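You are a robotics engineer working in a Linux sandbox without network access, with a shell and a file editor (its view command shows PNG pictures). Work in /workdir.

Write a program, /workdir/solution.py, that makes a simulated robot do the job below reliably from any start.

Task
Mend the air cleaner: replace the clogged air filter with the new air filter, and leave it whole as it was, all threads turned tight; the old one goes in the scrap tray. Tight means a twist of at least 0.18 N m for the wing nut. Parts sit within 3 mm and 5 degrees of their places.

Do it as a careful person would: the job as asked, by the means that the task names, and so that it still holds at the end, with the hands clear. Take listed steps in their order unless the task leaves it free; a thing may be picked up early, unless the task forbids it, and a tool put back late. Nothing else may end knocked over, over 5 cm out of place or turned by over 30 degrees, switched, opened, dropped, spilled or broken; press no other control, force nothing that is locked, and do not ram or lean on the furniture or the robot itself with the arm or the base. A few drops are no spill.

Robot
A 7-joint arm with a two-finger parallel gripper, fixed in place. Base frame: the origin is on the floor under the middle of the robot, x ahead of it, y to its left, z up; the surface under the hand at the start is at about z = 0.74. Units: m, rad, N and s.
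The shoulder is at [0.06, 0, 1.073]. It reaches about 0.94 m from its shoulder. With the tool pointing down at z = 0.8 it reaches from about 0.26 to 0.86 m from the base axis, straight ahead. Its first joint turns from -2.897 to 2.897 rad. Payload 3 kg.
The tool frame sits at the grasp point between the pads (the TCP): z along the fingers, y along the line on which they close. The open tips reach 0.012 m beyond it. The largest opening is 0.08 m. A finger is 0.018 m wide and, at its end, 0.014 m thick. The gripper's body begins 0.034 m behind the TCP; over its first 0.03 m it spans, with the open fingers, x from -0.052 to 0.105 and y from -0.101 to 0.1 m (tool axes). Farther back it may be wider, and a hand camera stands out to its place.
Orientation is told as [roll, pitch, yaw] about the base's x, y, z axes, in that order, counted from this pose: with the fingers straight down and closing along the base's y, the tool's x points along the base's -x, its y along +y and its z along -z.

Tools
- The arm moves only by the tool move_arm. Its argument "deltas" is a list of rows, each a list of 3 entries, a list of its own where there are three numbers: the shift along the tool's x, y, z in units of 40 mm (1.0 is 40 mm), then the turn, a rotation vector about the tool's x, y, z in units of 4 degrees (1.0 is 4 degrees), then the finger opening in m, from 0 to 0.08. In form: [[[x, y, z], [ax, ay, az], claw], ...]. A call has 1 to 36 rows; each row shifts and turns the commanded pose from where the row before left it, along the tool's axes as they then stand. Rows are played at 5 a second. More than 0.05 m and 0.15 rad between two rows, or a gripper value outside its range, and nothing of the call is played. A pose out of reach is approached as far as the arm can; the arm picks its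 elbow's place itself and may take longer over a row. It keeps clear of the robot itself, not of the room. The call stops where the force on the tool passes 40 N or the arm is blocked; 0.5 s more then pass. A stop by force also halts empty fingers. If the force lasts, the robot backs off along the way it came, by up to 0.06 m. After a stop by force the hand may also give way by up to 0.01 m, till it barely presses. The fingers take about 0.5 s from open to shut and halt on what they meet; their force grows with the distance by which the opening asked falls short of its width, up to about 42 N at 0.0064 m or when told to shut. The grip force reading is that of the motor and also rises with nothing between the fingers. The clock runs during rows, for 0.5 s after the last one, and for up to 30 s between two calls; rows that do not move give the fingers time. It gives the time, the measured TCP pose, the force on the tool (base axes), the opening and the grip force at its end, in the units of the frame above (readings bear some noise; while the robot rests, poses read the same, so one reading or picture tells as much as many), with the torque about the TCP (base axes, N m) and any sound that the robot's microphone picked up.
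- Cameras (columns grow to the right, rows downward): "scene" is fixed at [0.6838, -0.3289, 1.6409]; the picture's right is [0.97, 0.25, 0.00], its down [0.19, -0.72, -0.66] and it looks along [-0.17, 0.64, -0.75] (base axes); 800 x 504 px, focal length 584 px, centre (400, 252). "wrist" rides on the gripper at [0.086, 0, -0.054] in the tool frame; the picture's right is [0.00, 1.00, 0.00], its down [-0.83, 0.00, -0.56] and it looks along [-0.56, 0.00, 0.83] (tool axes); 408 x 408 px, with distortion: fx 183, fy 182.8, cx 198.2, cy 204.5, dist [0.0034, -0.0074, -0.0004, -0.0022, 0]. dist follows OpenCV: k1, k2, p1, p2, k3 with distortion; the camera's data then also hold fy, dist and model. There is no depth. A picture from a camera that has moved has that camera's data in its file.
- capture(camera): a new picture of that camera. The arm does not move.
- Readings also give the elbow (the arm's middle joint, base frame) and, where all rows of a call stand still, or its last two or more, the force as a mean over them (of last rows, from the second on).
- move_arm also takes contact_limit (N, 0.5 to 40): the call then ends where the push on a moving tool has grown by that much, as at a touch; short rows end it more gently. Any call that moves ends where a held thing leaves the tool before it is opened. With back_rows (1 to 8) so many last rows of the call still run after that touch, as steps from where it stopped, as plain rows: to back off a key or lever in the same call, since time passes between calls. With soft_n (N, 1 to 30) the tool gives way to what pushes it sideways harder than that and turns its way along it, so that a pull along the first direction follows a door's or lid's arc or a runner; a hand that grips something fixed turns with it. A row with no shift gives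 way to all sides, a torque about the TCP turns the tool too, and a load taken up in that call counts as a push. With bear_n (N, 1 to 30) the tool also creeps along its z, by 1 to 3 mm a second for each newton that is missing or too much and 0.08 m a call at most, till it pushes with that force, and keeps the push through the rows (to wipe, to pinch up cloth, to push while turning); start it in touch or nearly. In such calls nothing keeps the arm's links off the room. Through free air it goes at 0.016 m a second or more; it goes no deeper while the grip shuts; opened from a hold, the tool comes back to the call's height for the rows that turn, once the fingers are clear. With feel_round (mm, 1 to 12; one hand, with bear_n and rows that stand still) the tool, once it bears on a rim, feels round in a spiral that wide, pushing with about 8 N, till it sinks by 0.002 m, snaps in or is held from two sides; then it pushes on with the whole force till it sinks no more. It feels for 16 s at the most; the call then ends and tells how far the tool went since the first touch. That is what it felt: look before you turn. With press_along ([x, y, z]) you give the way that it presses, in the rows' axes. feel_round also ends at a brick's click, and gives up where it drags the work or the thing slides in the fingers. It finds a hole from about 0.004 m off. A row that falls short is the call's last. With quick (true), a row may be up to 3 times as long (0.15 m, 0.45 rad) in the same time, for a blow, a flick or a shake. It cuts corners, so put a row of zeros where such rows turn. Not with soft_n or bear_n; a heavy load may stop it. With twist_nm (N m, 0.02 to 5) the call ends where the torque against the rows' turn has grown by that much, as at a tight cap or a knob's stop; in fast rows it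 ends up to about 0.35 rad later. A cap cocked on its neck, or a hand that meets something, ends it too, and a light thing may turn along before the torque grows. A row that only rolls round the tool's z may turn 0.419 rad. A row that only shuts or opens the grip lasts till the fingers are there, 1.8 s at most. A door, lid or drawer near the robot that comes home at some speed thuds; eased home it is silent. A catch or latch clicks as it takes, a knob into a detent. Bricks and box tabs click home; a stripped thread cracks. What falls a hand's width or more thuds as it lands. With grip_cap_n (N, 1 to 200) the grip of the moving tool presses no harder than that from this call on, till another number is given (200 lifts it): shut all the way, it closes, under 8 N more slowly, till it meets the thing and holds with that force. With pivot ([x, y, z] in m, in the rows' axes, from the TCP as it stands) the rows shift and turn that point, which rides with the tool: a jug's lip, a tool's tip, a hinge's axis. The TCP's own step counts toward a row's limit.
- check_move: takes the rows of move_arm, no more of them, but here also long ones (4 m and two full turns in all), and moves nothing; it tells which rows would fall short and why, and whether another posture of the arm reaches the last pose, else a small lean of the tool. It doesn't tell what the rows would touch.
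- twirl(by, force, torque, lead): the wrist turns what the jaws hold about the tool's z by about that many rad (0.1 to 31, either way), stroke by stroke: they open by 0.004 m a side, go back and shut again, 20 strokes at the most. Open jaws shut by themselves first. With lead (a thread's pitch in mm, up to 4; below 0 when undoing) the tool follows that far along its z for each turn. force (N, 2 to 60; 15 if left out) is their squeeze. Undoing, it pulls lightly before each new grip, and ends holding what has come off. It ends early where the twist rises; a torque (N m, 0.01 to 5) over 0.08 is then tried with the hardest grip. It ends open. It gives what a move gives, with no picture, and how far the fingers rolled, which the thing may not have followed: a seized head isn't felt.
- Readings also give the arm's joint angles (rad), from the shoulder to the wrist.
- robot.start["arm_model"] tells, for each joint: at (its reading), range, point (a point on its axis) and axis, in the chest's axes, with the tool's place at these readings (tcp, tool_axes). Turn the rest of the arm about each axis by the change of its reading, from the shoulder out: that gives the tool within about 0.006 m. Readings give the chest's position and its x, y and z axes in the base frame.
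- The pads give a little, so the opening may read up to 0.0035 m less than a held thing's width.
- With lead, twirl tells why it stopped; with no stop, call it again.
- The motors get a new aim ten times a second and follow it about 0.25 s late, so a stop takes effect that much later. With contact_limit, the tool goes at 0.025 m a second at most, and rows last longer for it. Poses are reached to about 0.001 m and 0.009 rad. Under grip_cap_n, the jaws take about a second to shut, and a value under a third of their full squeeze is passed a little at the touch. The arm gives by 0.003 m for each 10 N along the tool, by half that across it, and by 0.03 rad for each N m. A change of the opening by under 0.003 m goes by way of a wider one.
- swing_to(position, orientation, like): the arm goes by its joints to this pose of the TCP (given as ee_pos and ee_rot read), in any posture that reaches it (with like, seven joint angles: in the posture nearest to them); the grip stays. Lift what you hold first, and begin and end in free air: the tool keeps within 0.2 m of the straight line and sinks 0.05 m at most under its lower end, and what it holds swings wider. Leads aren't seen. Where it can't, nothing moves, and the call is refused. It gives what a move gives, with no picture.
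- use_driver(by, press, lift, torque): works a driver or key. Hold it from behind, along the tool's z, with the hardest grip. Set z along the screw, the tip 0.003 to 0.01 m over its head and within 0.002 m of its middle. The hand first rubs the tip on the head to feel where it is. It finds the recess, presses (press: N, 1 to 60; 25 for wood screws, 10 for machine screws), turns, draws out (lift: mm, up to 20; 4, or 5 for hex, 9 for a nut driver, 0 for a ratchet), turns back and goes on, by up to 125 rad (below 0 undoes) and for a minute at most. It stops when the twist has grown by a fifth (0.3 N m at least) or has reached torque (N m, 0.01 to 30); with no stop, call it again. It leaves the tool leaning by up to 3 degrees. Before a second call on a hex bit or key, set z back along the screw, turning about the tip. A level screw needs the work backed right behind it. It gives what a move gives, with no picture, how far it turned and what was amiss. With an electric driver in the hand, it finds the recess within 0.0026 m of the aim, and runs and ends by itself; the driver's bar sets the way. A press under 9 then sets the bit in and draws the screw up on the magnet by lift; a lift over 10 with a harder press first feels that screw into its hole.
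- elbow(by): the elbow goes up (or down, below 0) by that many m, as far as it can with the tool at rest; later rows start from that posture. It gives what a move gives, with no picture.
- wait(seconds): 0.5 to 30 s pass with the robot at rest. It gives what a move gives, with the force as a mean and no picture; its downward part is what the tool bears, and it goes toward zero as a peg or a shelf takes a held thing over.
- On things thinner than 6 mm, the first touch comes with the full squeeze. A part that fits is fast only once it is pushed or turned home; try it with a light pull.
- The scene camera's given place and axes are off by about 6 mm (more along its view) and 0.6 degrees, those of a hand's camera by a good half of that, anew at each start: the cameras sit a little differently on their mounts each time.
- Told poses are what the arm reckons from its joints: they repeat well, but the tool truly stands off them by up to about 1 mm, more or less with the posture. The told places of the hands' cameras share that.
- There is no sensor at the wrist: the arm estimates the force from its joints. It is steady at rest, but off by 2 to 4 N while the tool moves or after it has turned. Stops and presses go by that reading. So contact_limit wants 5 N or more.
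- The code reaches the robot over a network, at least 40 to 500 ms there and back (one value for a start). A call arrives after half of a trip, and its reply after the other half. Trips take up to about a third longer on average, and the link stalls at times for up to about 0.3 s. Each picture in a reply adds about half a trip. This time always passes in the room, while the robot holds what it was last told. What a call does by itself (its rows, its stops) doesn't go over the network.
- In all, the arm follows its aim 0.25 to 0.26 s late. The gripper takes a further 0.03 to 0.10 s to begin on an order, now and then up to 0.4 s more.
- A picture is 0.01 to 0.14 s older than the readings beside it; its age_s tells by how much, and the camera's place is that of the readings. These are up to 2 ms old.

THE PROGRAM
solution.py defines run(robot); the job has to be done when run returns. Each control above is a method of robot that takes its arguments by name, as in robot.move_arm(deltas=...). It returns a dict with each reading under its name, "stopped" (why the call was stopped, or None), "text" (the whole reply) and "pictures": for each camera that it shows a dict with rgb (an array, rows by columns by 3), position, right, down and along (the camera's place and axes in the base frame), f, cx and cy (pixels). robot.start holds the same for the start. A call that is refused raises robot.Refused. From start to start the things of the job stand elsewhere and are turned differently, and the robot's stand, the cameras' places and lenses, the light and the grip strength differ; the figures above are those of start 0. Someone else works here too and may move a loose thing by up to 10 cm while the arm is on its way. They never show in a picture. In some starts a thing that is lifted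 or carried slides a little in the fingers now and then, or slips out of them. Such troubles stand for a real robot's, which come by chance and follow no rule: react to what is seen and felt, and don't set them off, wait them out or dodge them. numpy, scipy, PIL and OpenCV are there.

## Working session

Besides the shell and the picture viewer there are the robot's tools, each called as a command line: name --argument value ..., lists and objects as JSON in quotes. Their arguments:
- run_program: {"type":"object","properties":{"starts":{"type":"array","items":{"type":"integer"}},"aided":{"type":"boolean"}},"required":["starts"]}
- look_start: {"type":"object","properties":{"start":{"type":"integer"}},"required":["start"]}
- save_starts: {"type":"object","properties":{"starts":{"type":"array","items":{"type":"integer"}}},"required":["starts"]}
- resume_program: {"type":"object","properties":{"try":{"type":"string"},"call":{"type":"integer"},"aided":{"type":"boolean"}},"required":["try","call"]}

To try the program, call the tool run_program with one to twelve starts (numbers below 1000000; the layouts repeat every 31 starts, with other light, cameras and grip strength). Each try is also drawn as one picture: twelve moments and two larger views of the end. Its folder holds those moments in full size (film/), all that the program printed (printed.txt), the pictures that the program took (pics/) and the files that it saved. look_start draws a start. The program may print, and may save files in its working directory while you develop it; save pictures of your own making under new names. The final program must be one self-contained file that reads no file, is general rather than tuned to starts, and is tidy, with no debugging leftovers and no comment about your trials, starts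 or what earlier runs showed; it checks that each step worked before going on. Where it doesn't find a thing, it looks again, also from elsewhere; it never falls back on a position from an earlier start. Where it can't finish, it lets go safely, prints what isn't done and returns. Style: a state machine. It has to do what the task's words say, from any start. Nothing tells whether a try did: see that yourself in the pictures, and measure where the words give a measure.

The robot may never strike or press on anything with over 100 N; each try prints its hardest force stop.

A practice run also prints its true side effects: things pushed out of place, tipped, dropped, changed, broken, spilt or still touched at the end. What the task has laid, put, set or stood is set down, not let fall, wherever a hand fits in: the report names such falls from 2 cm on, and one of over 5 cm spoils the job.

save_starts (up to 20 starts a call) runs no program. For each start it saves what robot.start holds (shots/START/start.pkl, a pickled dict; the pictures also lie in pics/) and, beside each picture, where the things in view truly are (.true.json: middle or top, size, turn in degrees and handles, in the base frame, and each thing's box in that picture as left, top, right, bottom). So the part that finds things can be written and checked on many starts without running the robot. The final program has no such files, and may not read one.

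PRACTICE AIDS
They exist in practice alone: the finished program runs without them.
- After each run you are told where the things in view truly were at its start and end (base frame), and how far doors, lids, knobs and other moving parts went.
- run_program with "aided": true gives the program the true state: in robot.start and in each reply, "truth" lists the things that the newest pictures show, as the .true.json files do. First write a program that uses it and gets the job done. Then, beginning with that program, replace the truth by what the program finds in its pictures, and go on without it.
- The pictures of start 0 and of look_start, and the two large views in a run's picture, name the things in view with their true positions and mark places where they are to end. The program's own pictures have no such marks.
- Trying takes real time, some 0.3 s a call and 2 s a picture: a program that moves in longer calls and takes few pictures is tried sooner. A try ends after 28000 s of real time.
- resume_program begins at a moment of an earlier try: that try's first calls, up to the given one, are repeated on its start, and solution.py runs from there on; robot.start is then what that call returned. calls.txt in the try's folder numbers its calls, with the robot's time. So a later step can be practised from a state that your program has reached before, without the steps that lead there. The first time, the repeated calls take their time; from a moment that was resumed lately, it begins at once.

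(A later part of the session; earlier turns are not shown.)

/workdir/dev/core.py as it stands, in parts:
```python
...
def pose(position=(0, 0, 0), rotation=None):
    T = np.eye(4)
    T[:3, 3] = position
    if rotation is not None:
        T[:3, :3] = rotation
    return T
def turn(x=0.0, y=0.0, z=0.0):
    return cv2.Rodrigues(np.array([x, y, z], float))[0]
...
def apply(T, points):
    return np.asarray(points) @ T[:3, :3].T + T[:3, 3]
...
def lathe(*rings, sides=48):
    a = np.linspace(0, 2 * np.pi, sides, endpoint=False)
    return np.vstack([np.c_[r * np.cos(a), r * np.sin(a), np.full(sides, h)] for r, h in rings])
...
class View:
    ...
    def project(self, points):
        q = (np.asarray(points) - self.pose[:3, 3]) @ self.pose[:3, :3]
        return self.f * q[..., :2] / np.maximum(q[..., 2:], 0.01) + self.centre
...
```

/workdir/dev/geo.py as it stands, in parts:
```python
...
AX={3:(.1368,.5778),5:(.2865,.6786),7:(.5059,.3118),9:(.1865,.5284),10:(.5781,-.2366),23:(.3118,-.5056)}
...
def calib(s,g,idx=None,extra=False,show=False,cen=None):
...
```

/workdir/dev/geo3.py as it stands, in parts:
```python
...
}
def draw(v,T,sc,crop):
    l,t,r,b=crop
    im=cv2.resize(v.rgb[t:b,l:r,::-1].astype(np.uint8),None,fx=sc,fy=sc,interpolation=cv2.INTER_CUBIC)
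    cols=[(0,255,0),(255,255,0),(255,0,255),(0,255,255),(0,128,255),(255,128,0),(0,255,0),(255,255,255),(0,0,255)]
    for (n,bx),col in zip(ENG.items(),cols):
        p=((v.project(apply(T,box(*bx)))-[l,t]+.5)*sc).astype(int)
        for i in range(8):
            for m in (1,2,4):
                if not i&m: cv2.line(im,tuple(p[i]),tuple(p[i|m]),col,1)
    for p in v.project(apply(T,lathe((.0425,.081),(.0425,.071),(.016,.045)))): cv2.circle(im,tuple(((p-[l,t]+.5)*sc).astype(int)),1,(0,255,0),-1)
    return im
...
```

View /workdir/dev/a.png

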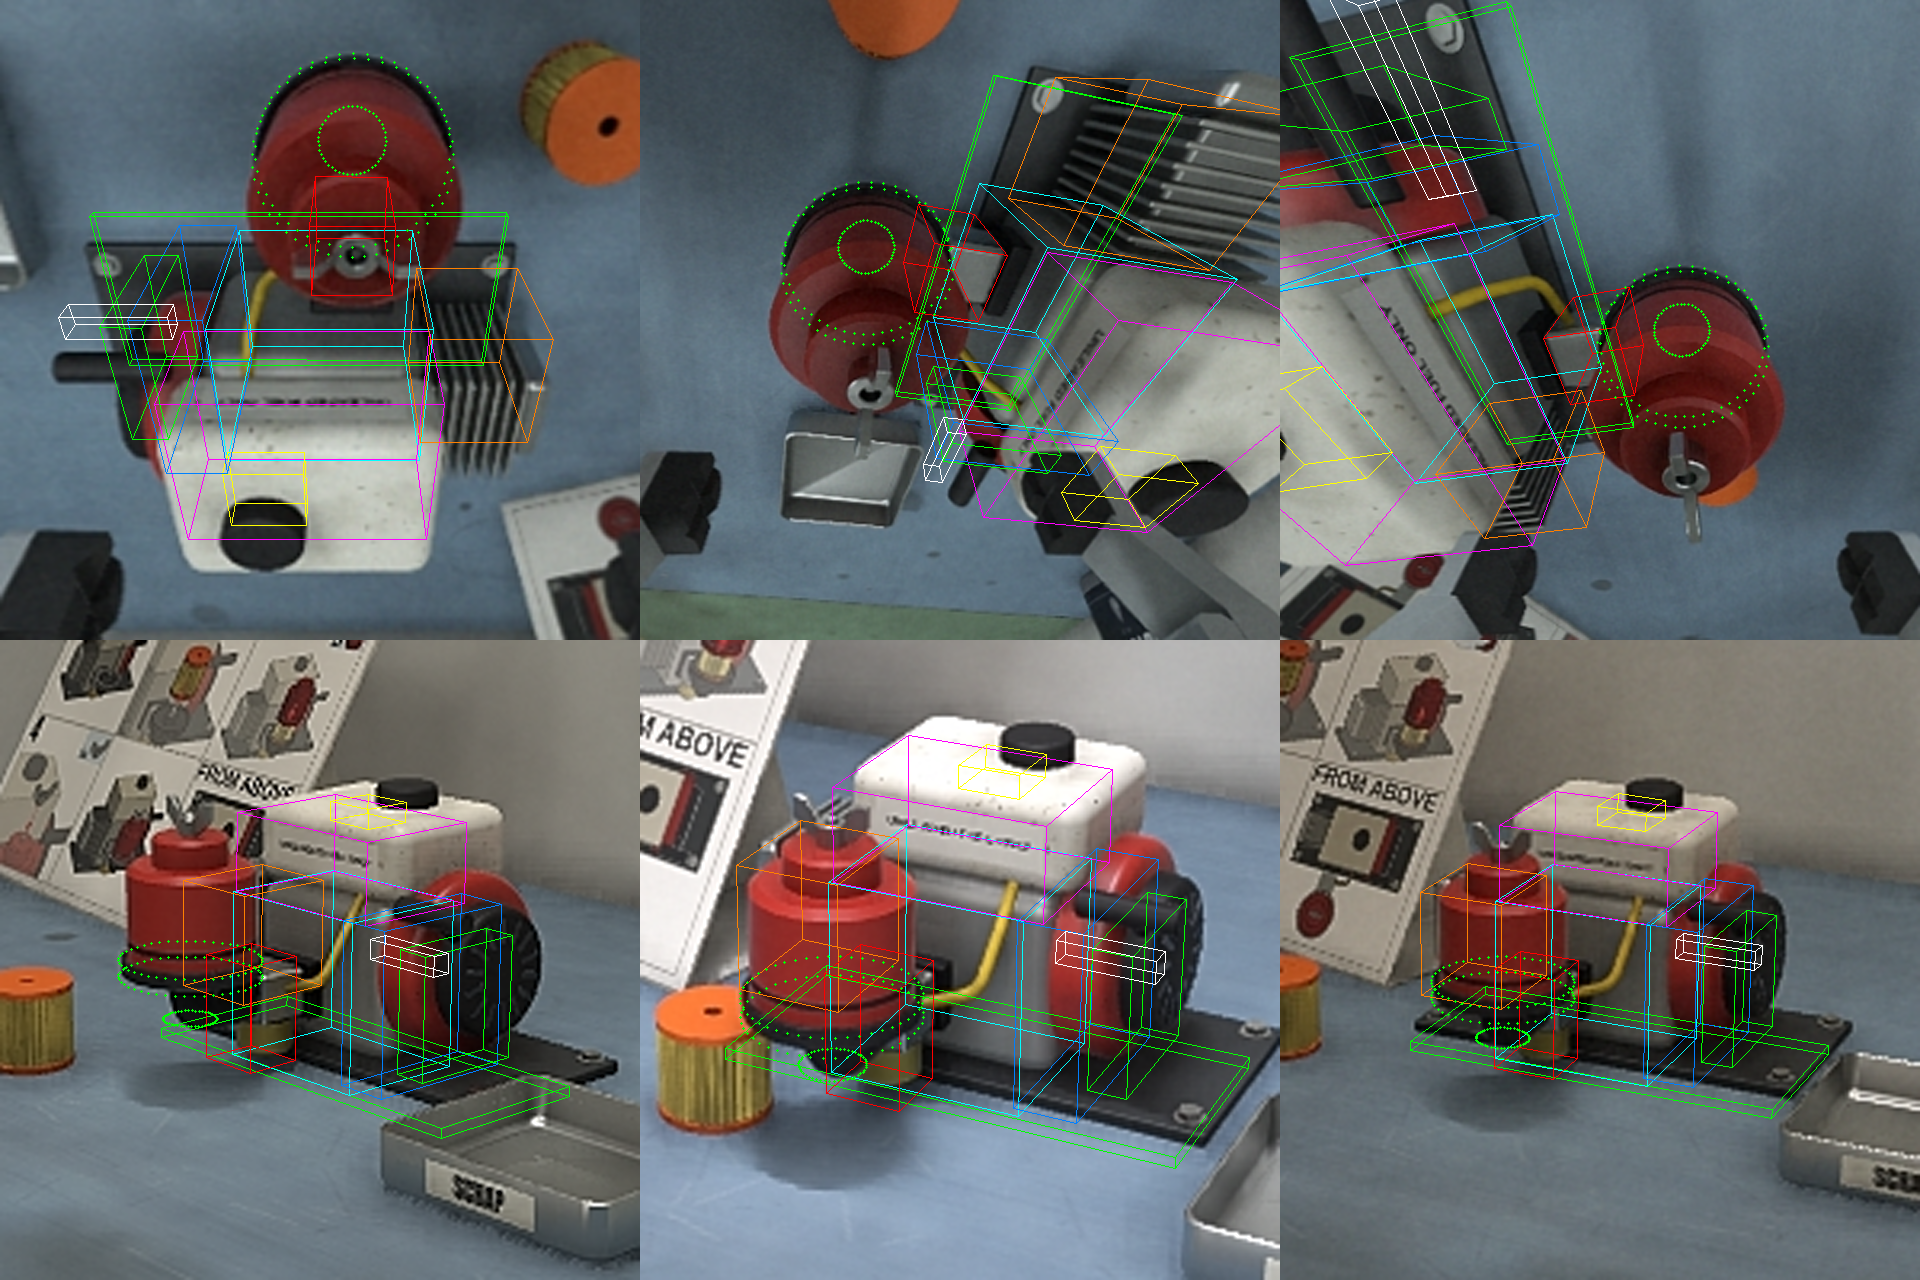

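```bash
cd /workdir; export OMP_NUM_THREADS=1; python3 - <<'E'
s=open('dev/geo3.py').read()
a=s.index("ENG={");b=s.index("def draw")
s=s[:a]+"""ENG={'plate':((-.10,.16),(.075,.20),(0,.006)),
'block':((-.037,.072),(.087,.187),(0,.105)),
'tank':((-.036,.086),(.087,.187),(.105,.156)),
'cap':((.024,.060),(.119,.155),(.155,.168)),
'fins':((-.092,-.037),(.097,.177),(.03,.10)),
'head':((-.105,-.09),(.11,.164),(.04,.092)),
'fan':((.07,.10),(.083,.191),(.006,.114)),
'recoil':((.10,.118),(.097,.177),(.02,.10)),
'handle':((.085,.143),(.088,.102),(.092,.106)),
'carb':((-.018,.018),(.04,.087),(.01,.068)),
}
"""+s[b:]
open('dev/geo3.py','w').write(s)
E
python3 dev/geo3.py
cat > dev/geo4.py <<'E'
from geo import *
g=[0.038,0.056,0.004,0.023,0.077,0.002,0.011]
W=np.array([(.006,.001),(.012,.004),(.019,.012),(.019,.021),(.013,.021),(.006,.011)])
H=.0105
def draw(v,T,r=30):
    c=v.project(apply(T,[0,0,.01])).astype(int);sc=240/r
    im=cv2.resize((np.clip(v.rgb/255,0,1)**.7*255)[c[1]-r:c[1]+r,c[0]-r:c[0]+r,::-1].astype(np.uint8),None,fx=sc,fy=sc,interpolation=cv2.INTER_CUBIC)
    f=lambda P:((v.project(apply(T,P))-c+r+.5)*sc).astype(np.int32)
    for p in f(lathe((.0065,0),(.0065,H),(.0032,H),sides=16)): cv2.circle(im,tuple(p),1,(0,255,0),-1)
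    for sx in (1,-1):
        for y in (-.0017,.0017): cv2.polylines(im,[f(np.c_[W[:,0]*sx,W[:,0]*0+y,W[:,1]])],False,(255,255,0),1)
    return im
ims=[]
for s,yaw in ((10,-90),(9,0),(23,-135)):
    x,c,V=calib(s,g);T=pose([AX[s][0]+x[6],AX[s][1]+x[7],0.892],turn(z=np.radians(yaw)))
    ims+=[draw(V[i],T,r) for i,r in ((2,48),(3,40),(4,48),(7,40))]
cv2.imwrite('dev/b.png',np.vstack([np.hstack(ims[i:i+4]) for i in (0,4,8)]))
E
python3 dev/geo4.py
```

```text
(no output)
```

View /workdir/dev/a.png

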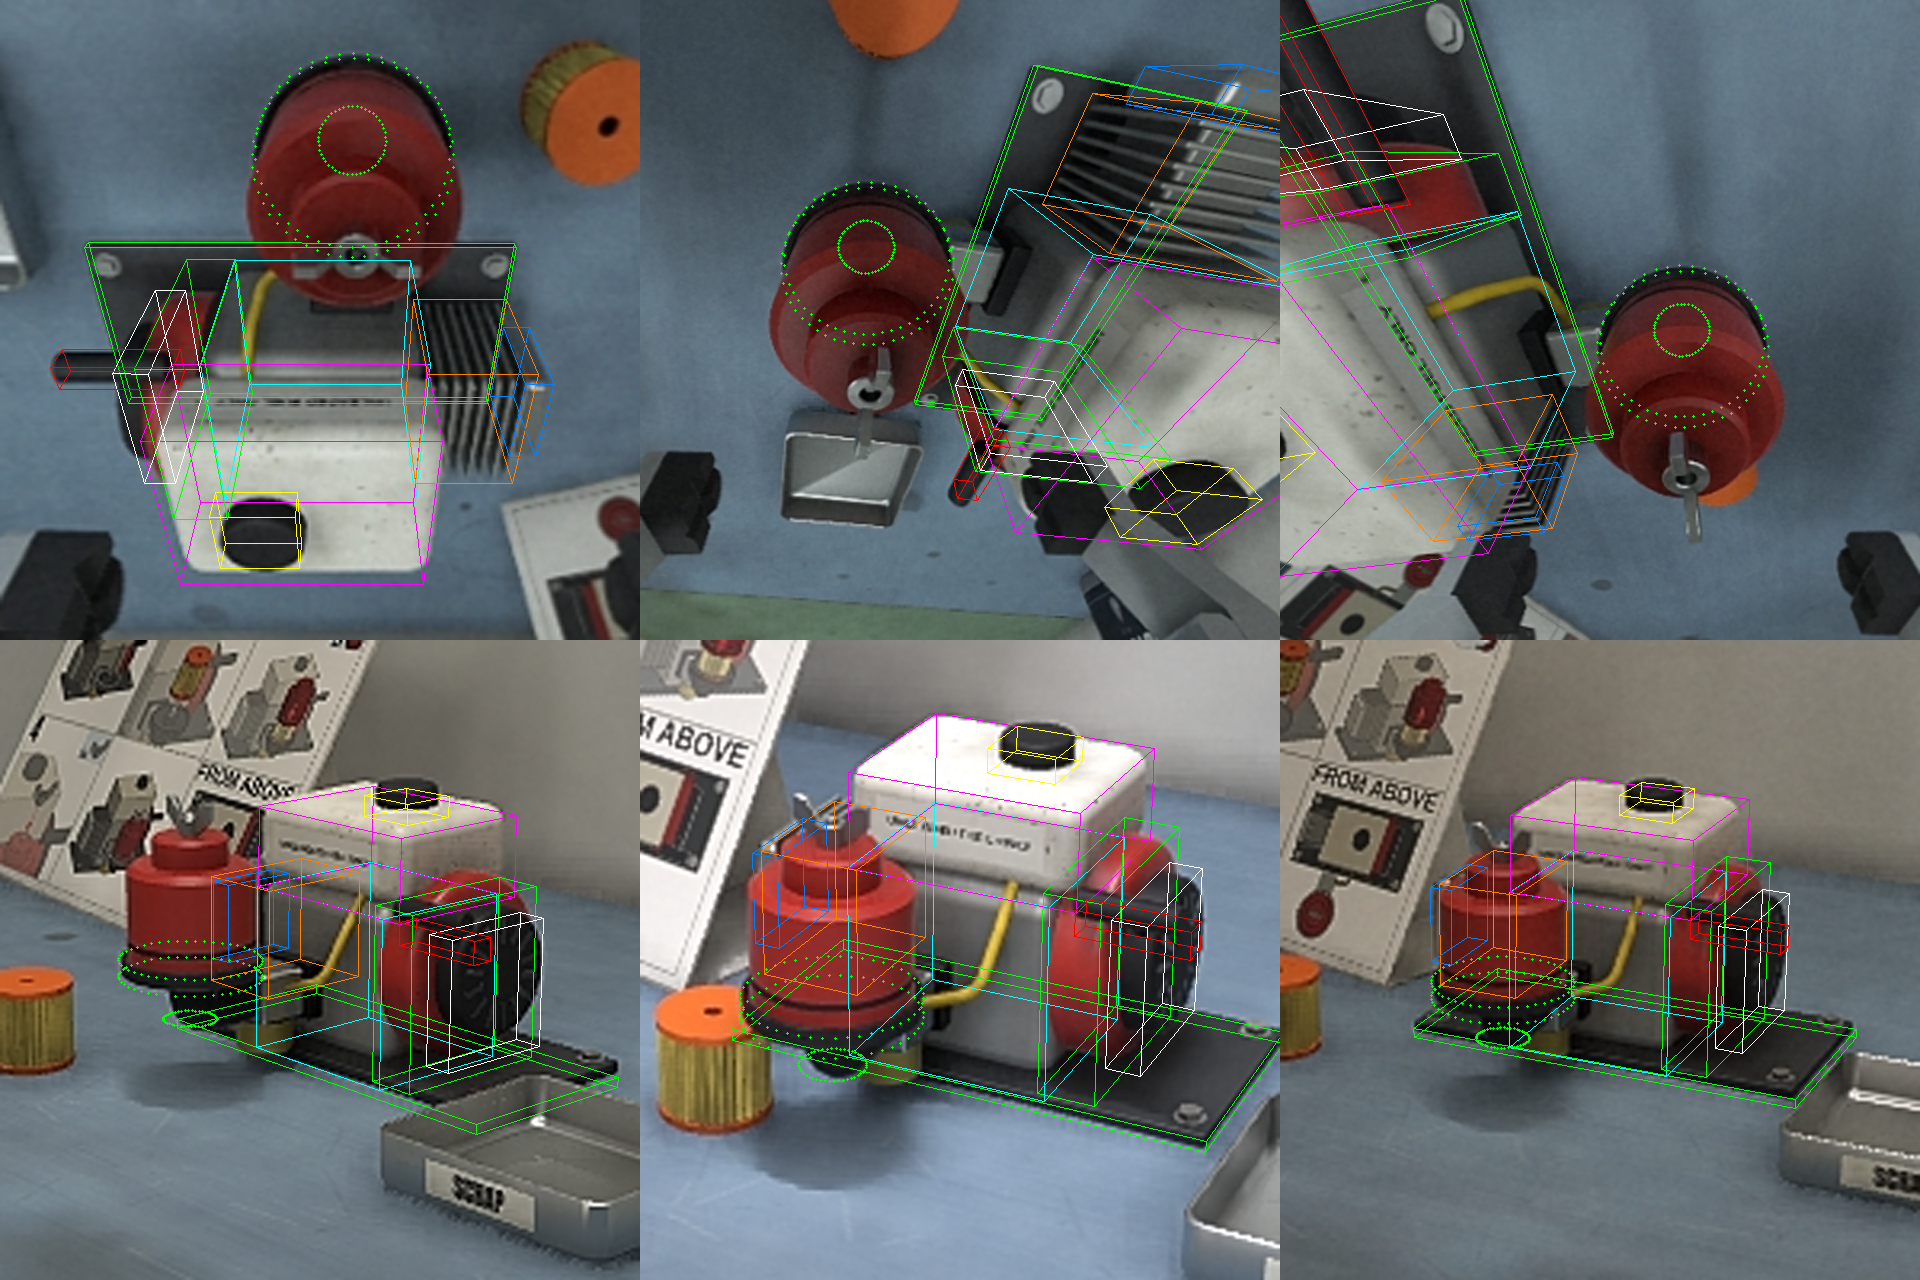

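View /workdir/dev/b.png

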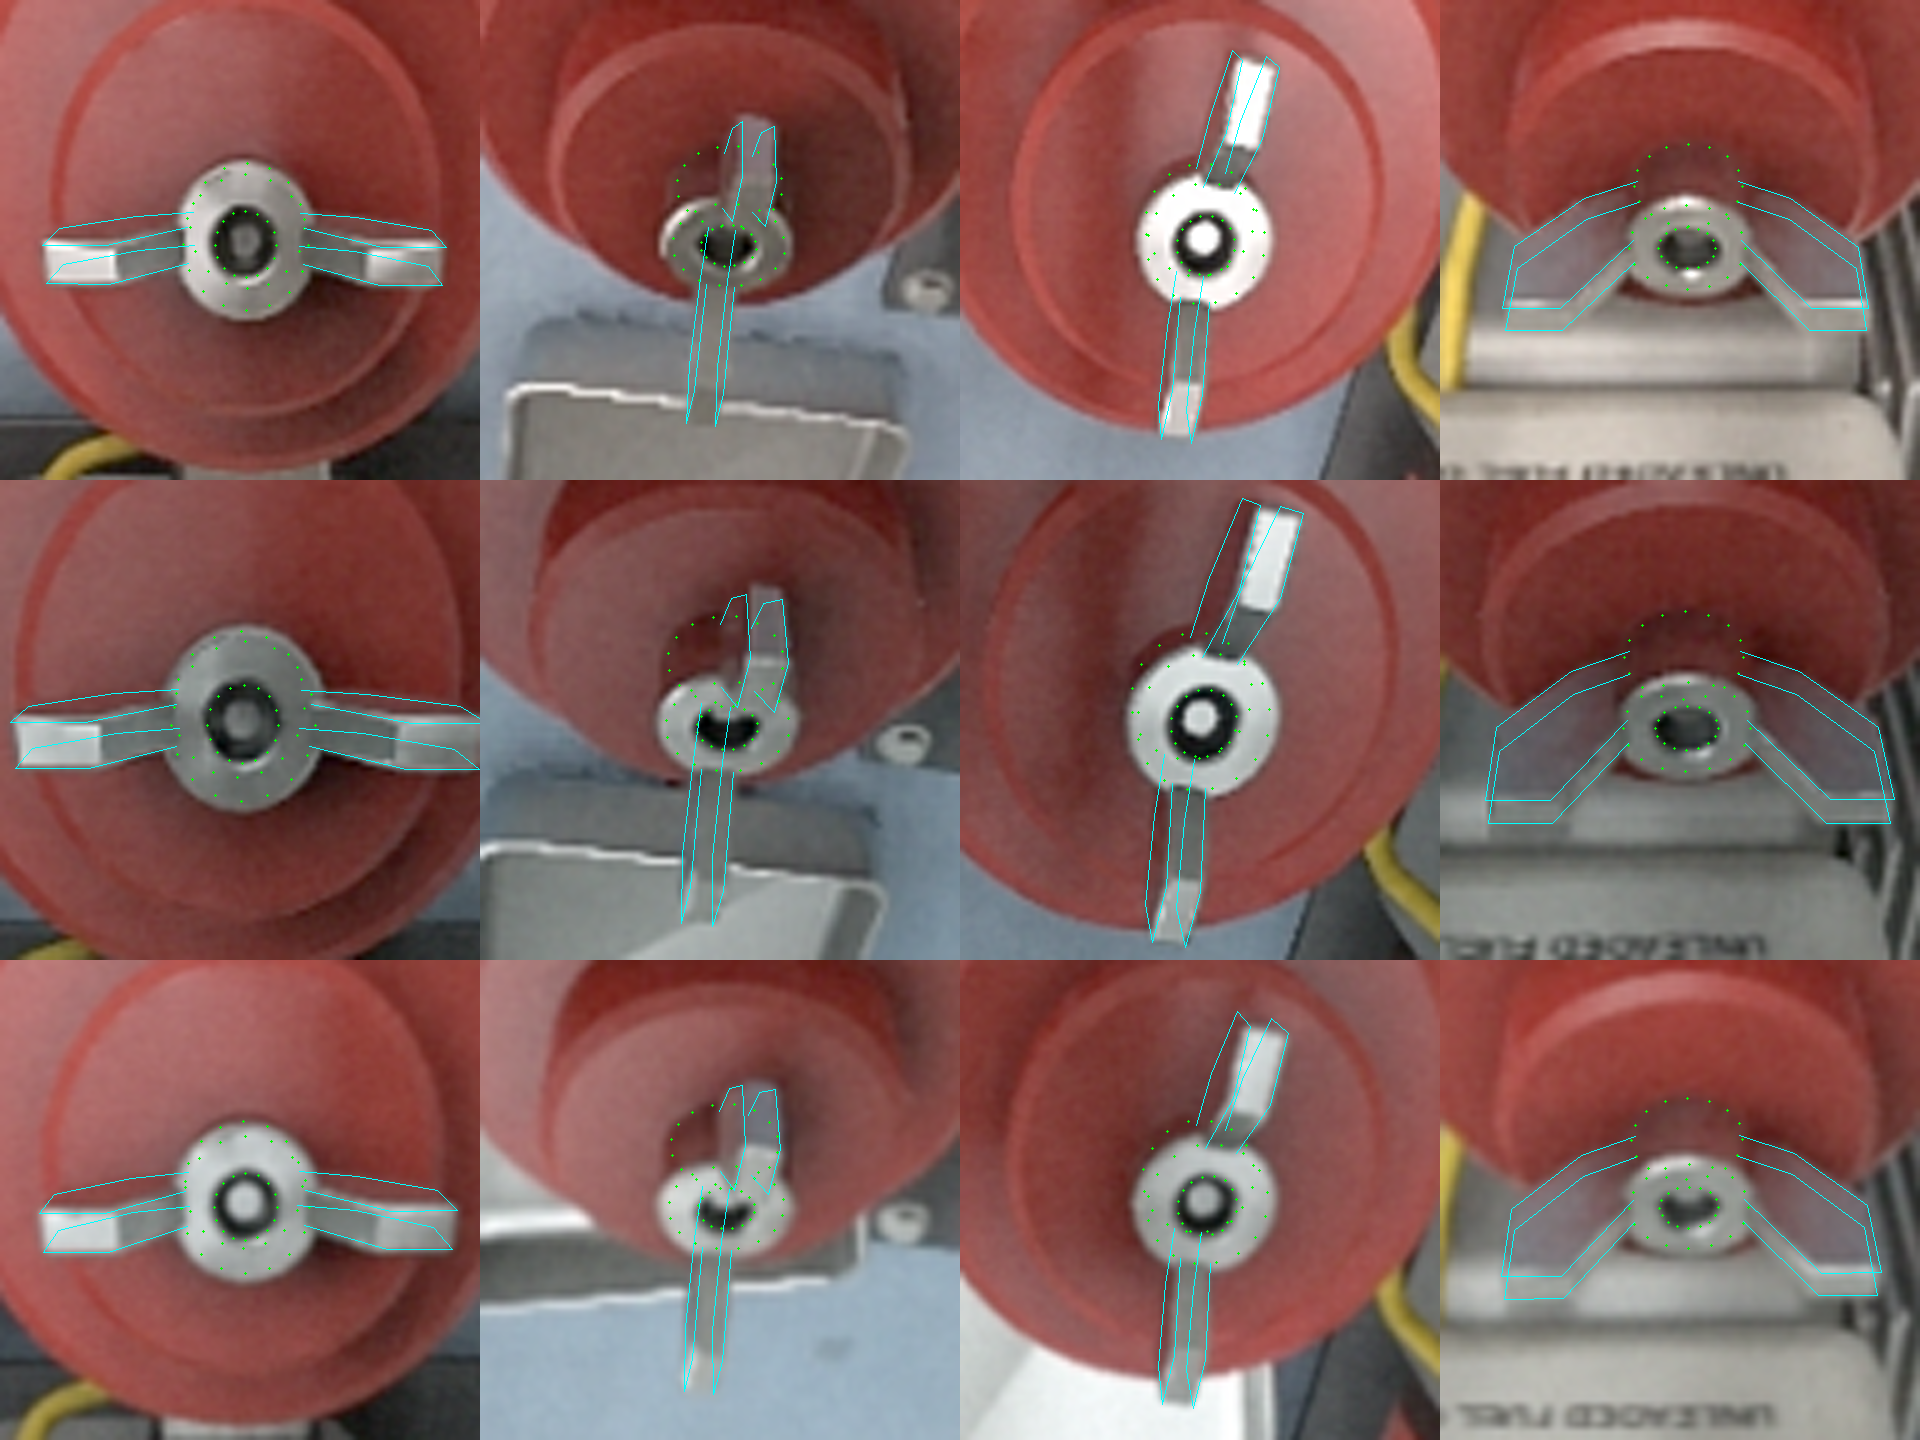

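```bash
cd /workdir && ls && ls dev runs && cat dev/core.py && cat dev/lib0.py
```

```text
dev
pics
runs
shots
solution.py
start0
dev:
a.png
b.png
blue.py
core.py
geo.py
geo2.py
geo3.py
geo4.py
lib0.py
lm.py
mont.py
ov.py
ov0.png
ov1.png
ov2.png
ov3.png
ov4.png
ov5.png

runs:
003_start0
004_start0
005_start0
006_start0
007_start0
008_start10
008_start23
008_start3
008_start5
008_start7
008_start9
import cv2
import numpy as np
from scipy.optimize import least_squares
from scipy.spatial.transform import Rotation

DOWN = np.diag([-1.0, 1.0, -1.0])
def pose(position=(0, 0, 0), rotation=None):
    T = np.eye(4)
    T[:3, 3] = position
    if rotation is not None:
        T[:3, :3] = rotation
    return T
def turn(x=0.0, y=0.0, z=0.0):
    return cv2.Rodrigues(np.array([x, y, z], float))[0]
def nudge(v):
    return pose(v[:3], turn(*v[3:6]))
def apply(T, points):
    return np.asarray(points) @ T[:3, :3].T + T[:3, 3]
def tool_pose(reply):
    return pose(reply["ee_pos"], Rotation.from_euler("xyz", reply["ee_rot"]).as_matrix() @ DOWN)
def lathe(*rings, sides=48):
    a = np.linspace(0, 2 * np.pi, sides, endpoint=False)
    return np.vstack([np.c_[r * np.cos(a), r * np.sin(a), np.full(sides, h)] for r, h in rings])
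def box(x,y,z):
    return np.array([[a,b,c] for a in x for b in y for c in z],float)
def sample(image, px):
    px = np.asarray(px, np.float32)
    flat = px.reshape(-1, px.shape[-2], 2)
    out = cv2.remap(image, flat, None, cv2.INTER_LINEAR, borderMode=cv2.BORDER_CONSTANT)
    return out.reshape(px.shape[:-1] + image.shape[2:])
class View:
    def __init__(self, picture):
        f, cx, cy = picture["f"], picture["cx"], picture["cy"]
        rgb = picture["rgb"].astype(np.float32)
        if "dist" in picture:
            K = np.array([[f, 0, cx], [0, picture["fy"], cy], [0, 0, 1]])
            ideal = np.array([[f, 0, cx], [0, f, cy], [0, 0, 1]])
            grid = cv2.initUndistortRectifyMap(K, np.asarray(picture["dist"]), None, ideal, rgb.shape[1::-1], cv2.CV_32FC1)
            rgb = cv2.remap(rgb, *grid, cv2.INTER_LINEAR, borderMode=cv2.BORDER_REPLICATE)
        self.rgb = rgb
        self.f, self.centre = f, np.array([cx, cy])-0.5
        axes = Rotation.from_matrix(np.c_[picture["right"], picture["down"], picture["along"]]).as_matrix()
        self.told = self.pose = pose(picture["position"], axes)
    def project(self, points):
        q = (np.asarray(points) - self.pose[:3, 3]) @ self.pose[:3, :3]
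        return self.f * q[..., :2] / np.maximum(q[..., 2:], 0.01) + self.centre
    def ray(self,px):
        px=np.asarray(px,float)
        return np.concatenate([(px-self.centre)/self.f,np.ones(px.shape[:-1]+(1,))],-1)@self.pose[:3,:3].T
    def on_plane(self,px,z):
        d=self.ray(px); o=self.pose[:3,3]
        return o+d*(z-o[2])/d[...,2:]
    def outline(self, pieces, T, spacing=2.0):
        hulls = []
        for piece in pieces:
            px = self.project(apply(T, piece))
            order = cv2.convexHull(px.astype(np.float32), returnPoints=False)[:, 0]
            side = np.roll(px[order], -1, 0) - px[order]
            length = np.linalg.norm(side, axis=1) + 1e-9
            hulls.append((piece[order], px[order], np.c_[side[:, 1], -side[:, 0]] / length[:, None], length))
        points, normals = [], []
        for k, (corners, _, outward, length) in enumerate(hulls):
            ends = np.cumsum(length)
            along = np.arange(0, ends[-1], max(spacing, ends[-1] / 300))
            i = np.searchsorted(ends, along, side="right")
            share = (1 - (ends[i] - along) / length[i])[:, None]
            here = corners[i] * (1 - share) + np.roll(corners, -1, 0)[i] * share
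            px = self.project(apply(T, here))
            keep = np.ones(len(px), bool)
            for j, (_, other, other_outward, _) in enumerate(hulls):
                if j != k:
                    keep &= (px @ other_outward.T - (other * other_outward).sum(1)).max(1) > 0.5
            points.append(here[keep])
            normals.append(outward[i][keep])
        return np.vstack(points), np.vstack(normals)
    def edges(self, channel, px, normals, reach):
        steps = np.arange(-reach - 1, reach + 1.01, 0.25)
        line = sample(channel, px[:, None] + steps[:, None] * normals[:, None])
        fall = line[:, :-8] - line[:, 8:]
        best = fall.argmax(1)
        strength = fall.max(1) * ((best > 0) & (best < fall.shape[1] - 1))
        return px + steps[4:-4][best][:, None] * normals, strength
import numpy as np, pickle
from scipy.spatial.transform import Rotation as Ro
np.set_printoptions(precision=4,suppress=True,linewidth=200)
R0=np.diag([-1.,1,-1])
def Rof(rpy): return Ro.from_euler('xyz',rpy).as_matrix()@R0
def Rdown(yaw): return Rof([0,0,yaw])
class Arm:
    watch='wing nut'
    def __init__(s,robot):
        s.r=robot; s.last=robot.start; s.claw=0.08; s.log=[]; s.sync()
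    def sync(s): s.cp,s.cR=s.p,s.R
    def note(s,tag,o,full=False):
        s.last=o
        if full: print(tag,o['text'])
        else:
            extra=[l for l in o['text'].split('\n') if l.split(':')[0] not in ('t','ee_pos','ee_rot','ft_force','moment','gripper_width','grip_force','joint angles','elbow','chest position','chest axes',"joints allow a turn about the tool's z of")]
            print(tag,o['t'],o['ee_pos'],o['ee_rot'],'F',o['ft_force'],'M',o['moment'],'w',o['gripper_width'],o['grip_force'],'q7',o['joint angles'][6],[e[:260] for e in extra],[(t['centre'],t['yaw'],t['tilt'],t['foot_top_z']) for t in o.get('truth',[]) if t['name']==s.watch])
        return o
    @property
    def p(s): return np.array(s.last['ee_pos'])
    @property
    def R(s): return Rof(s.last['ee_rot'])
    def go(s,p,R=None,claw=None,step=0.04,rstep=0.14,tag='go',full=False,**kw):
        if claw is not None: s.claw=claw
        p0,Ra=s.p,s.R
        if R is None: R=Ra
        rv=Ro.from_matrix(Ra.T@R).as_rotvec()
        n=int(max(1,np.ceil(np.linalg.norm(np.array(p)-p0)/step),np.ceil(np.linalg.norm(rv)/rstep)))
        rows=[];Rc=Ra
        for i in range(n):
            rows.append([list(Rc.T@(np.array(p)-p0)/n/0.04),list(np.degrees(rv/n)/4),s.claw]);Rc=Rc@Ro.from_rotvec(rv/n).as_matrix()
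        rows=[[[float(x) for x in a],[float(x) for x in b],float(c)] for a,b,c in rows]
        for i in range(0,n,36):
            o=s.note(f'{tag} {np.array(p)}',s.r.move_arm(deltas=rows[i:i+36],**kw),full)
            if o['stopped']: s.sync(); return o
        s.cp,s.cR=np.array(p,float),R
        return o
    def roll(s,ang,dz=0,step=0.4,**kw):
        n=int(np.ceil(abs(ang)/step))
        o=s.note(f'roll {ang:.2f}',s.r.move_arm(deltas=[[[0,0,dz/n/0.04],[0,0,float(np.degrees(ang/n)/4)],s.claw]]*n,**kw))
        s.cp=s.cp+s.cR[:,2]*dz; s.cR=s.cR@Ro.from_rotvec([0,0,ang]).as_matrix()
        if o['stopped'] or 'bear_n' in kw: s.sync()
        return o
    def fine(s,p,R=None,tol=0.0003):
        R=s.R if R is None else R
        for i in range(5):
            s.go(p,R)
            if np.linalg.norm(s.p-p)<tol: break
    def grip(s,claw,n=1,**kw):
        s.claw=claw
        return s.note('grip',s.r.move_arm(deltas=[[[0,0,0],[0,0,0],claw]]*n,**kw))
    def cap(s,cam='wrist',tag=''):
        o=s.r.capture(camera=cam); s.log.append((tag,cam,o,{k:v for k,v in s.last.items() if k!='pictures'}))
        pickle.dump(s.log,open('log.pkl','wb'))
        print('cap',len(s.log)-1,tag) or ([(t['name'],t.get('centre'),t.get('yaw'),t.get('tilt')) for t in o.get('truth',[]) if 'scrap' not in t['name']])
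        return o
def truth(o,n):
    for t in o['truth']:
        if t['name']==n: return t
```

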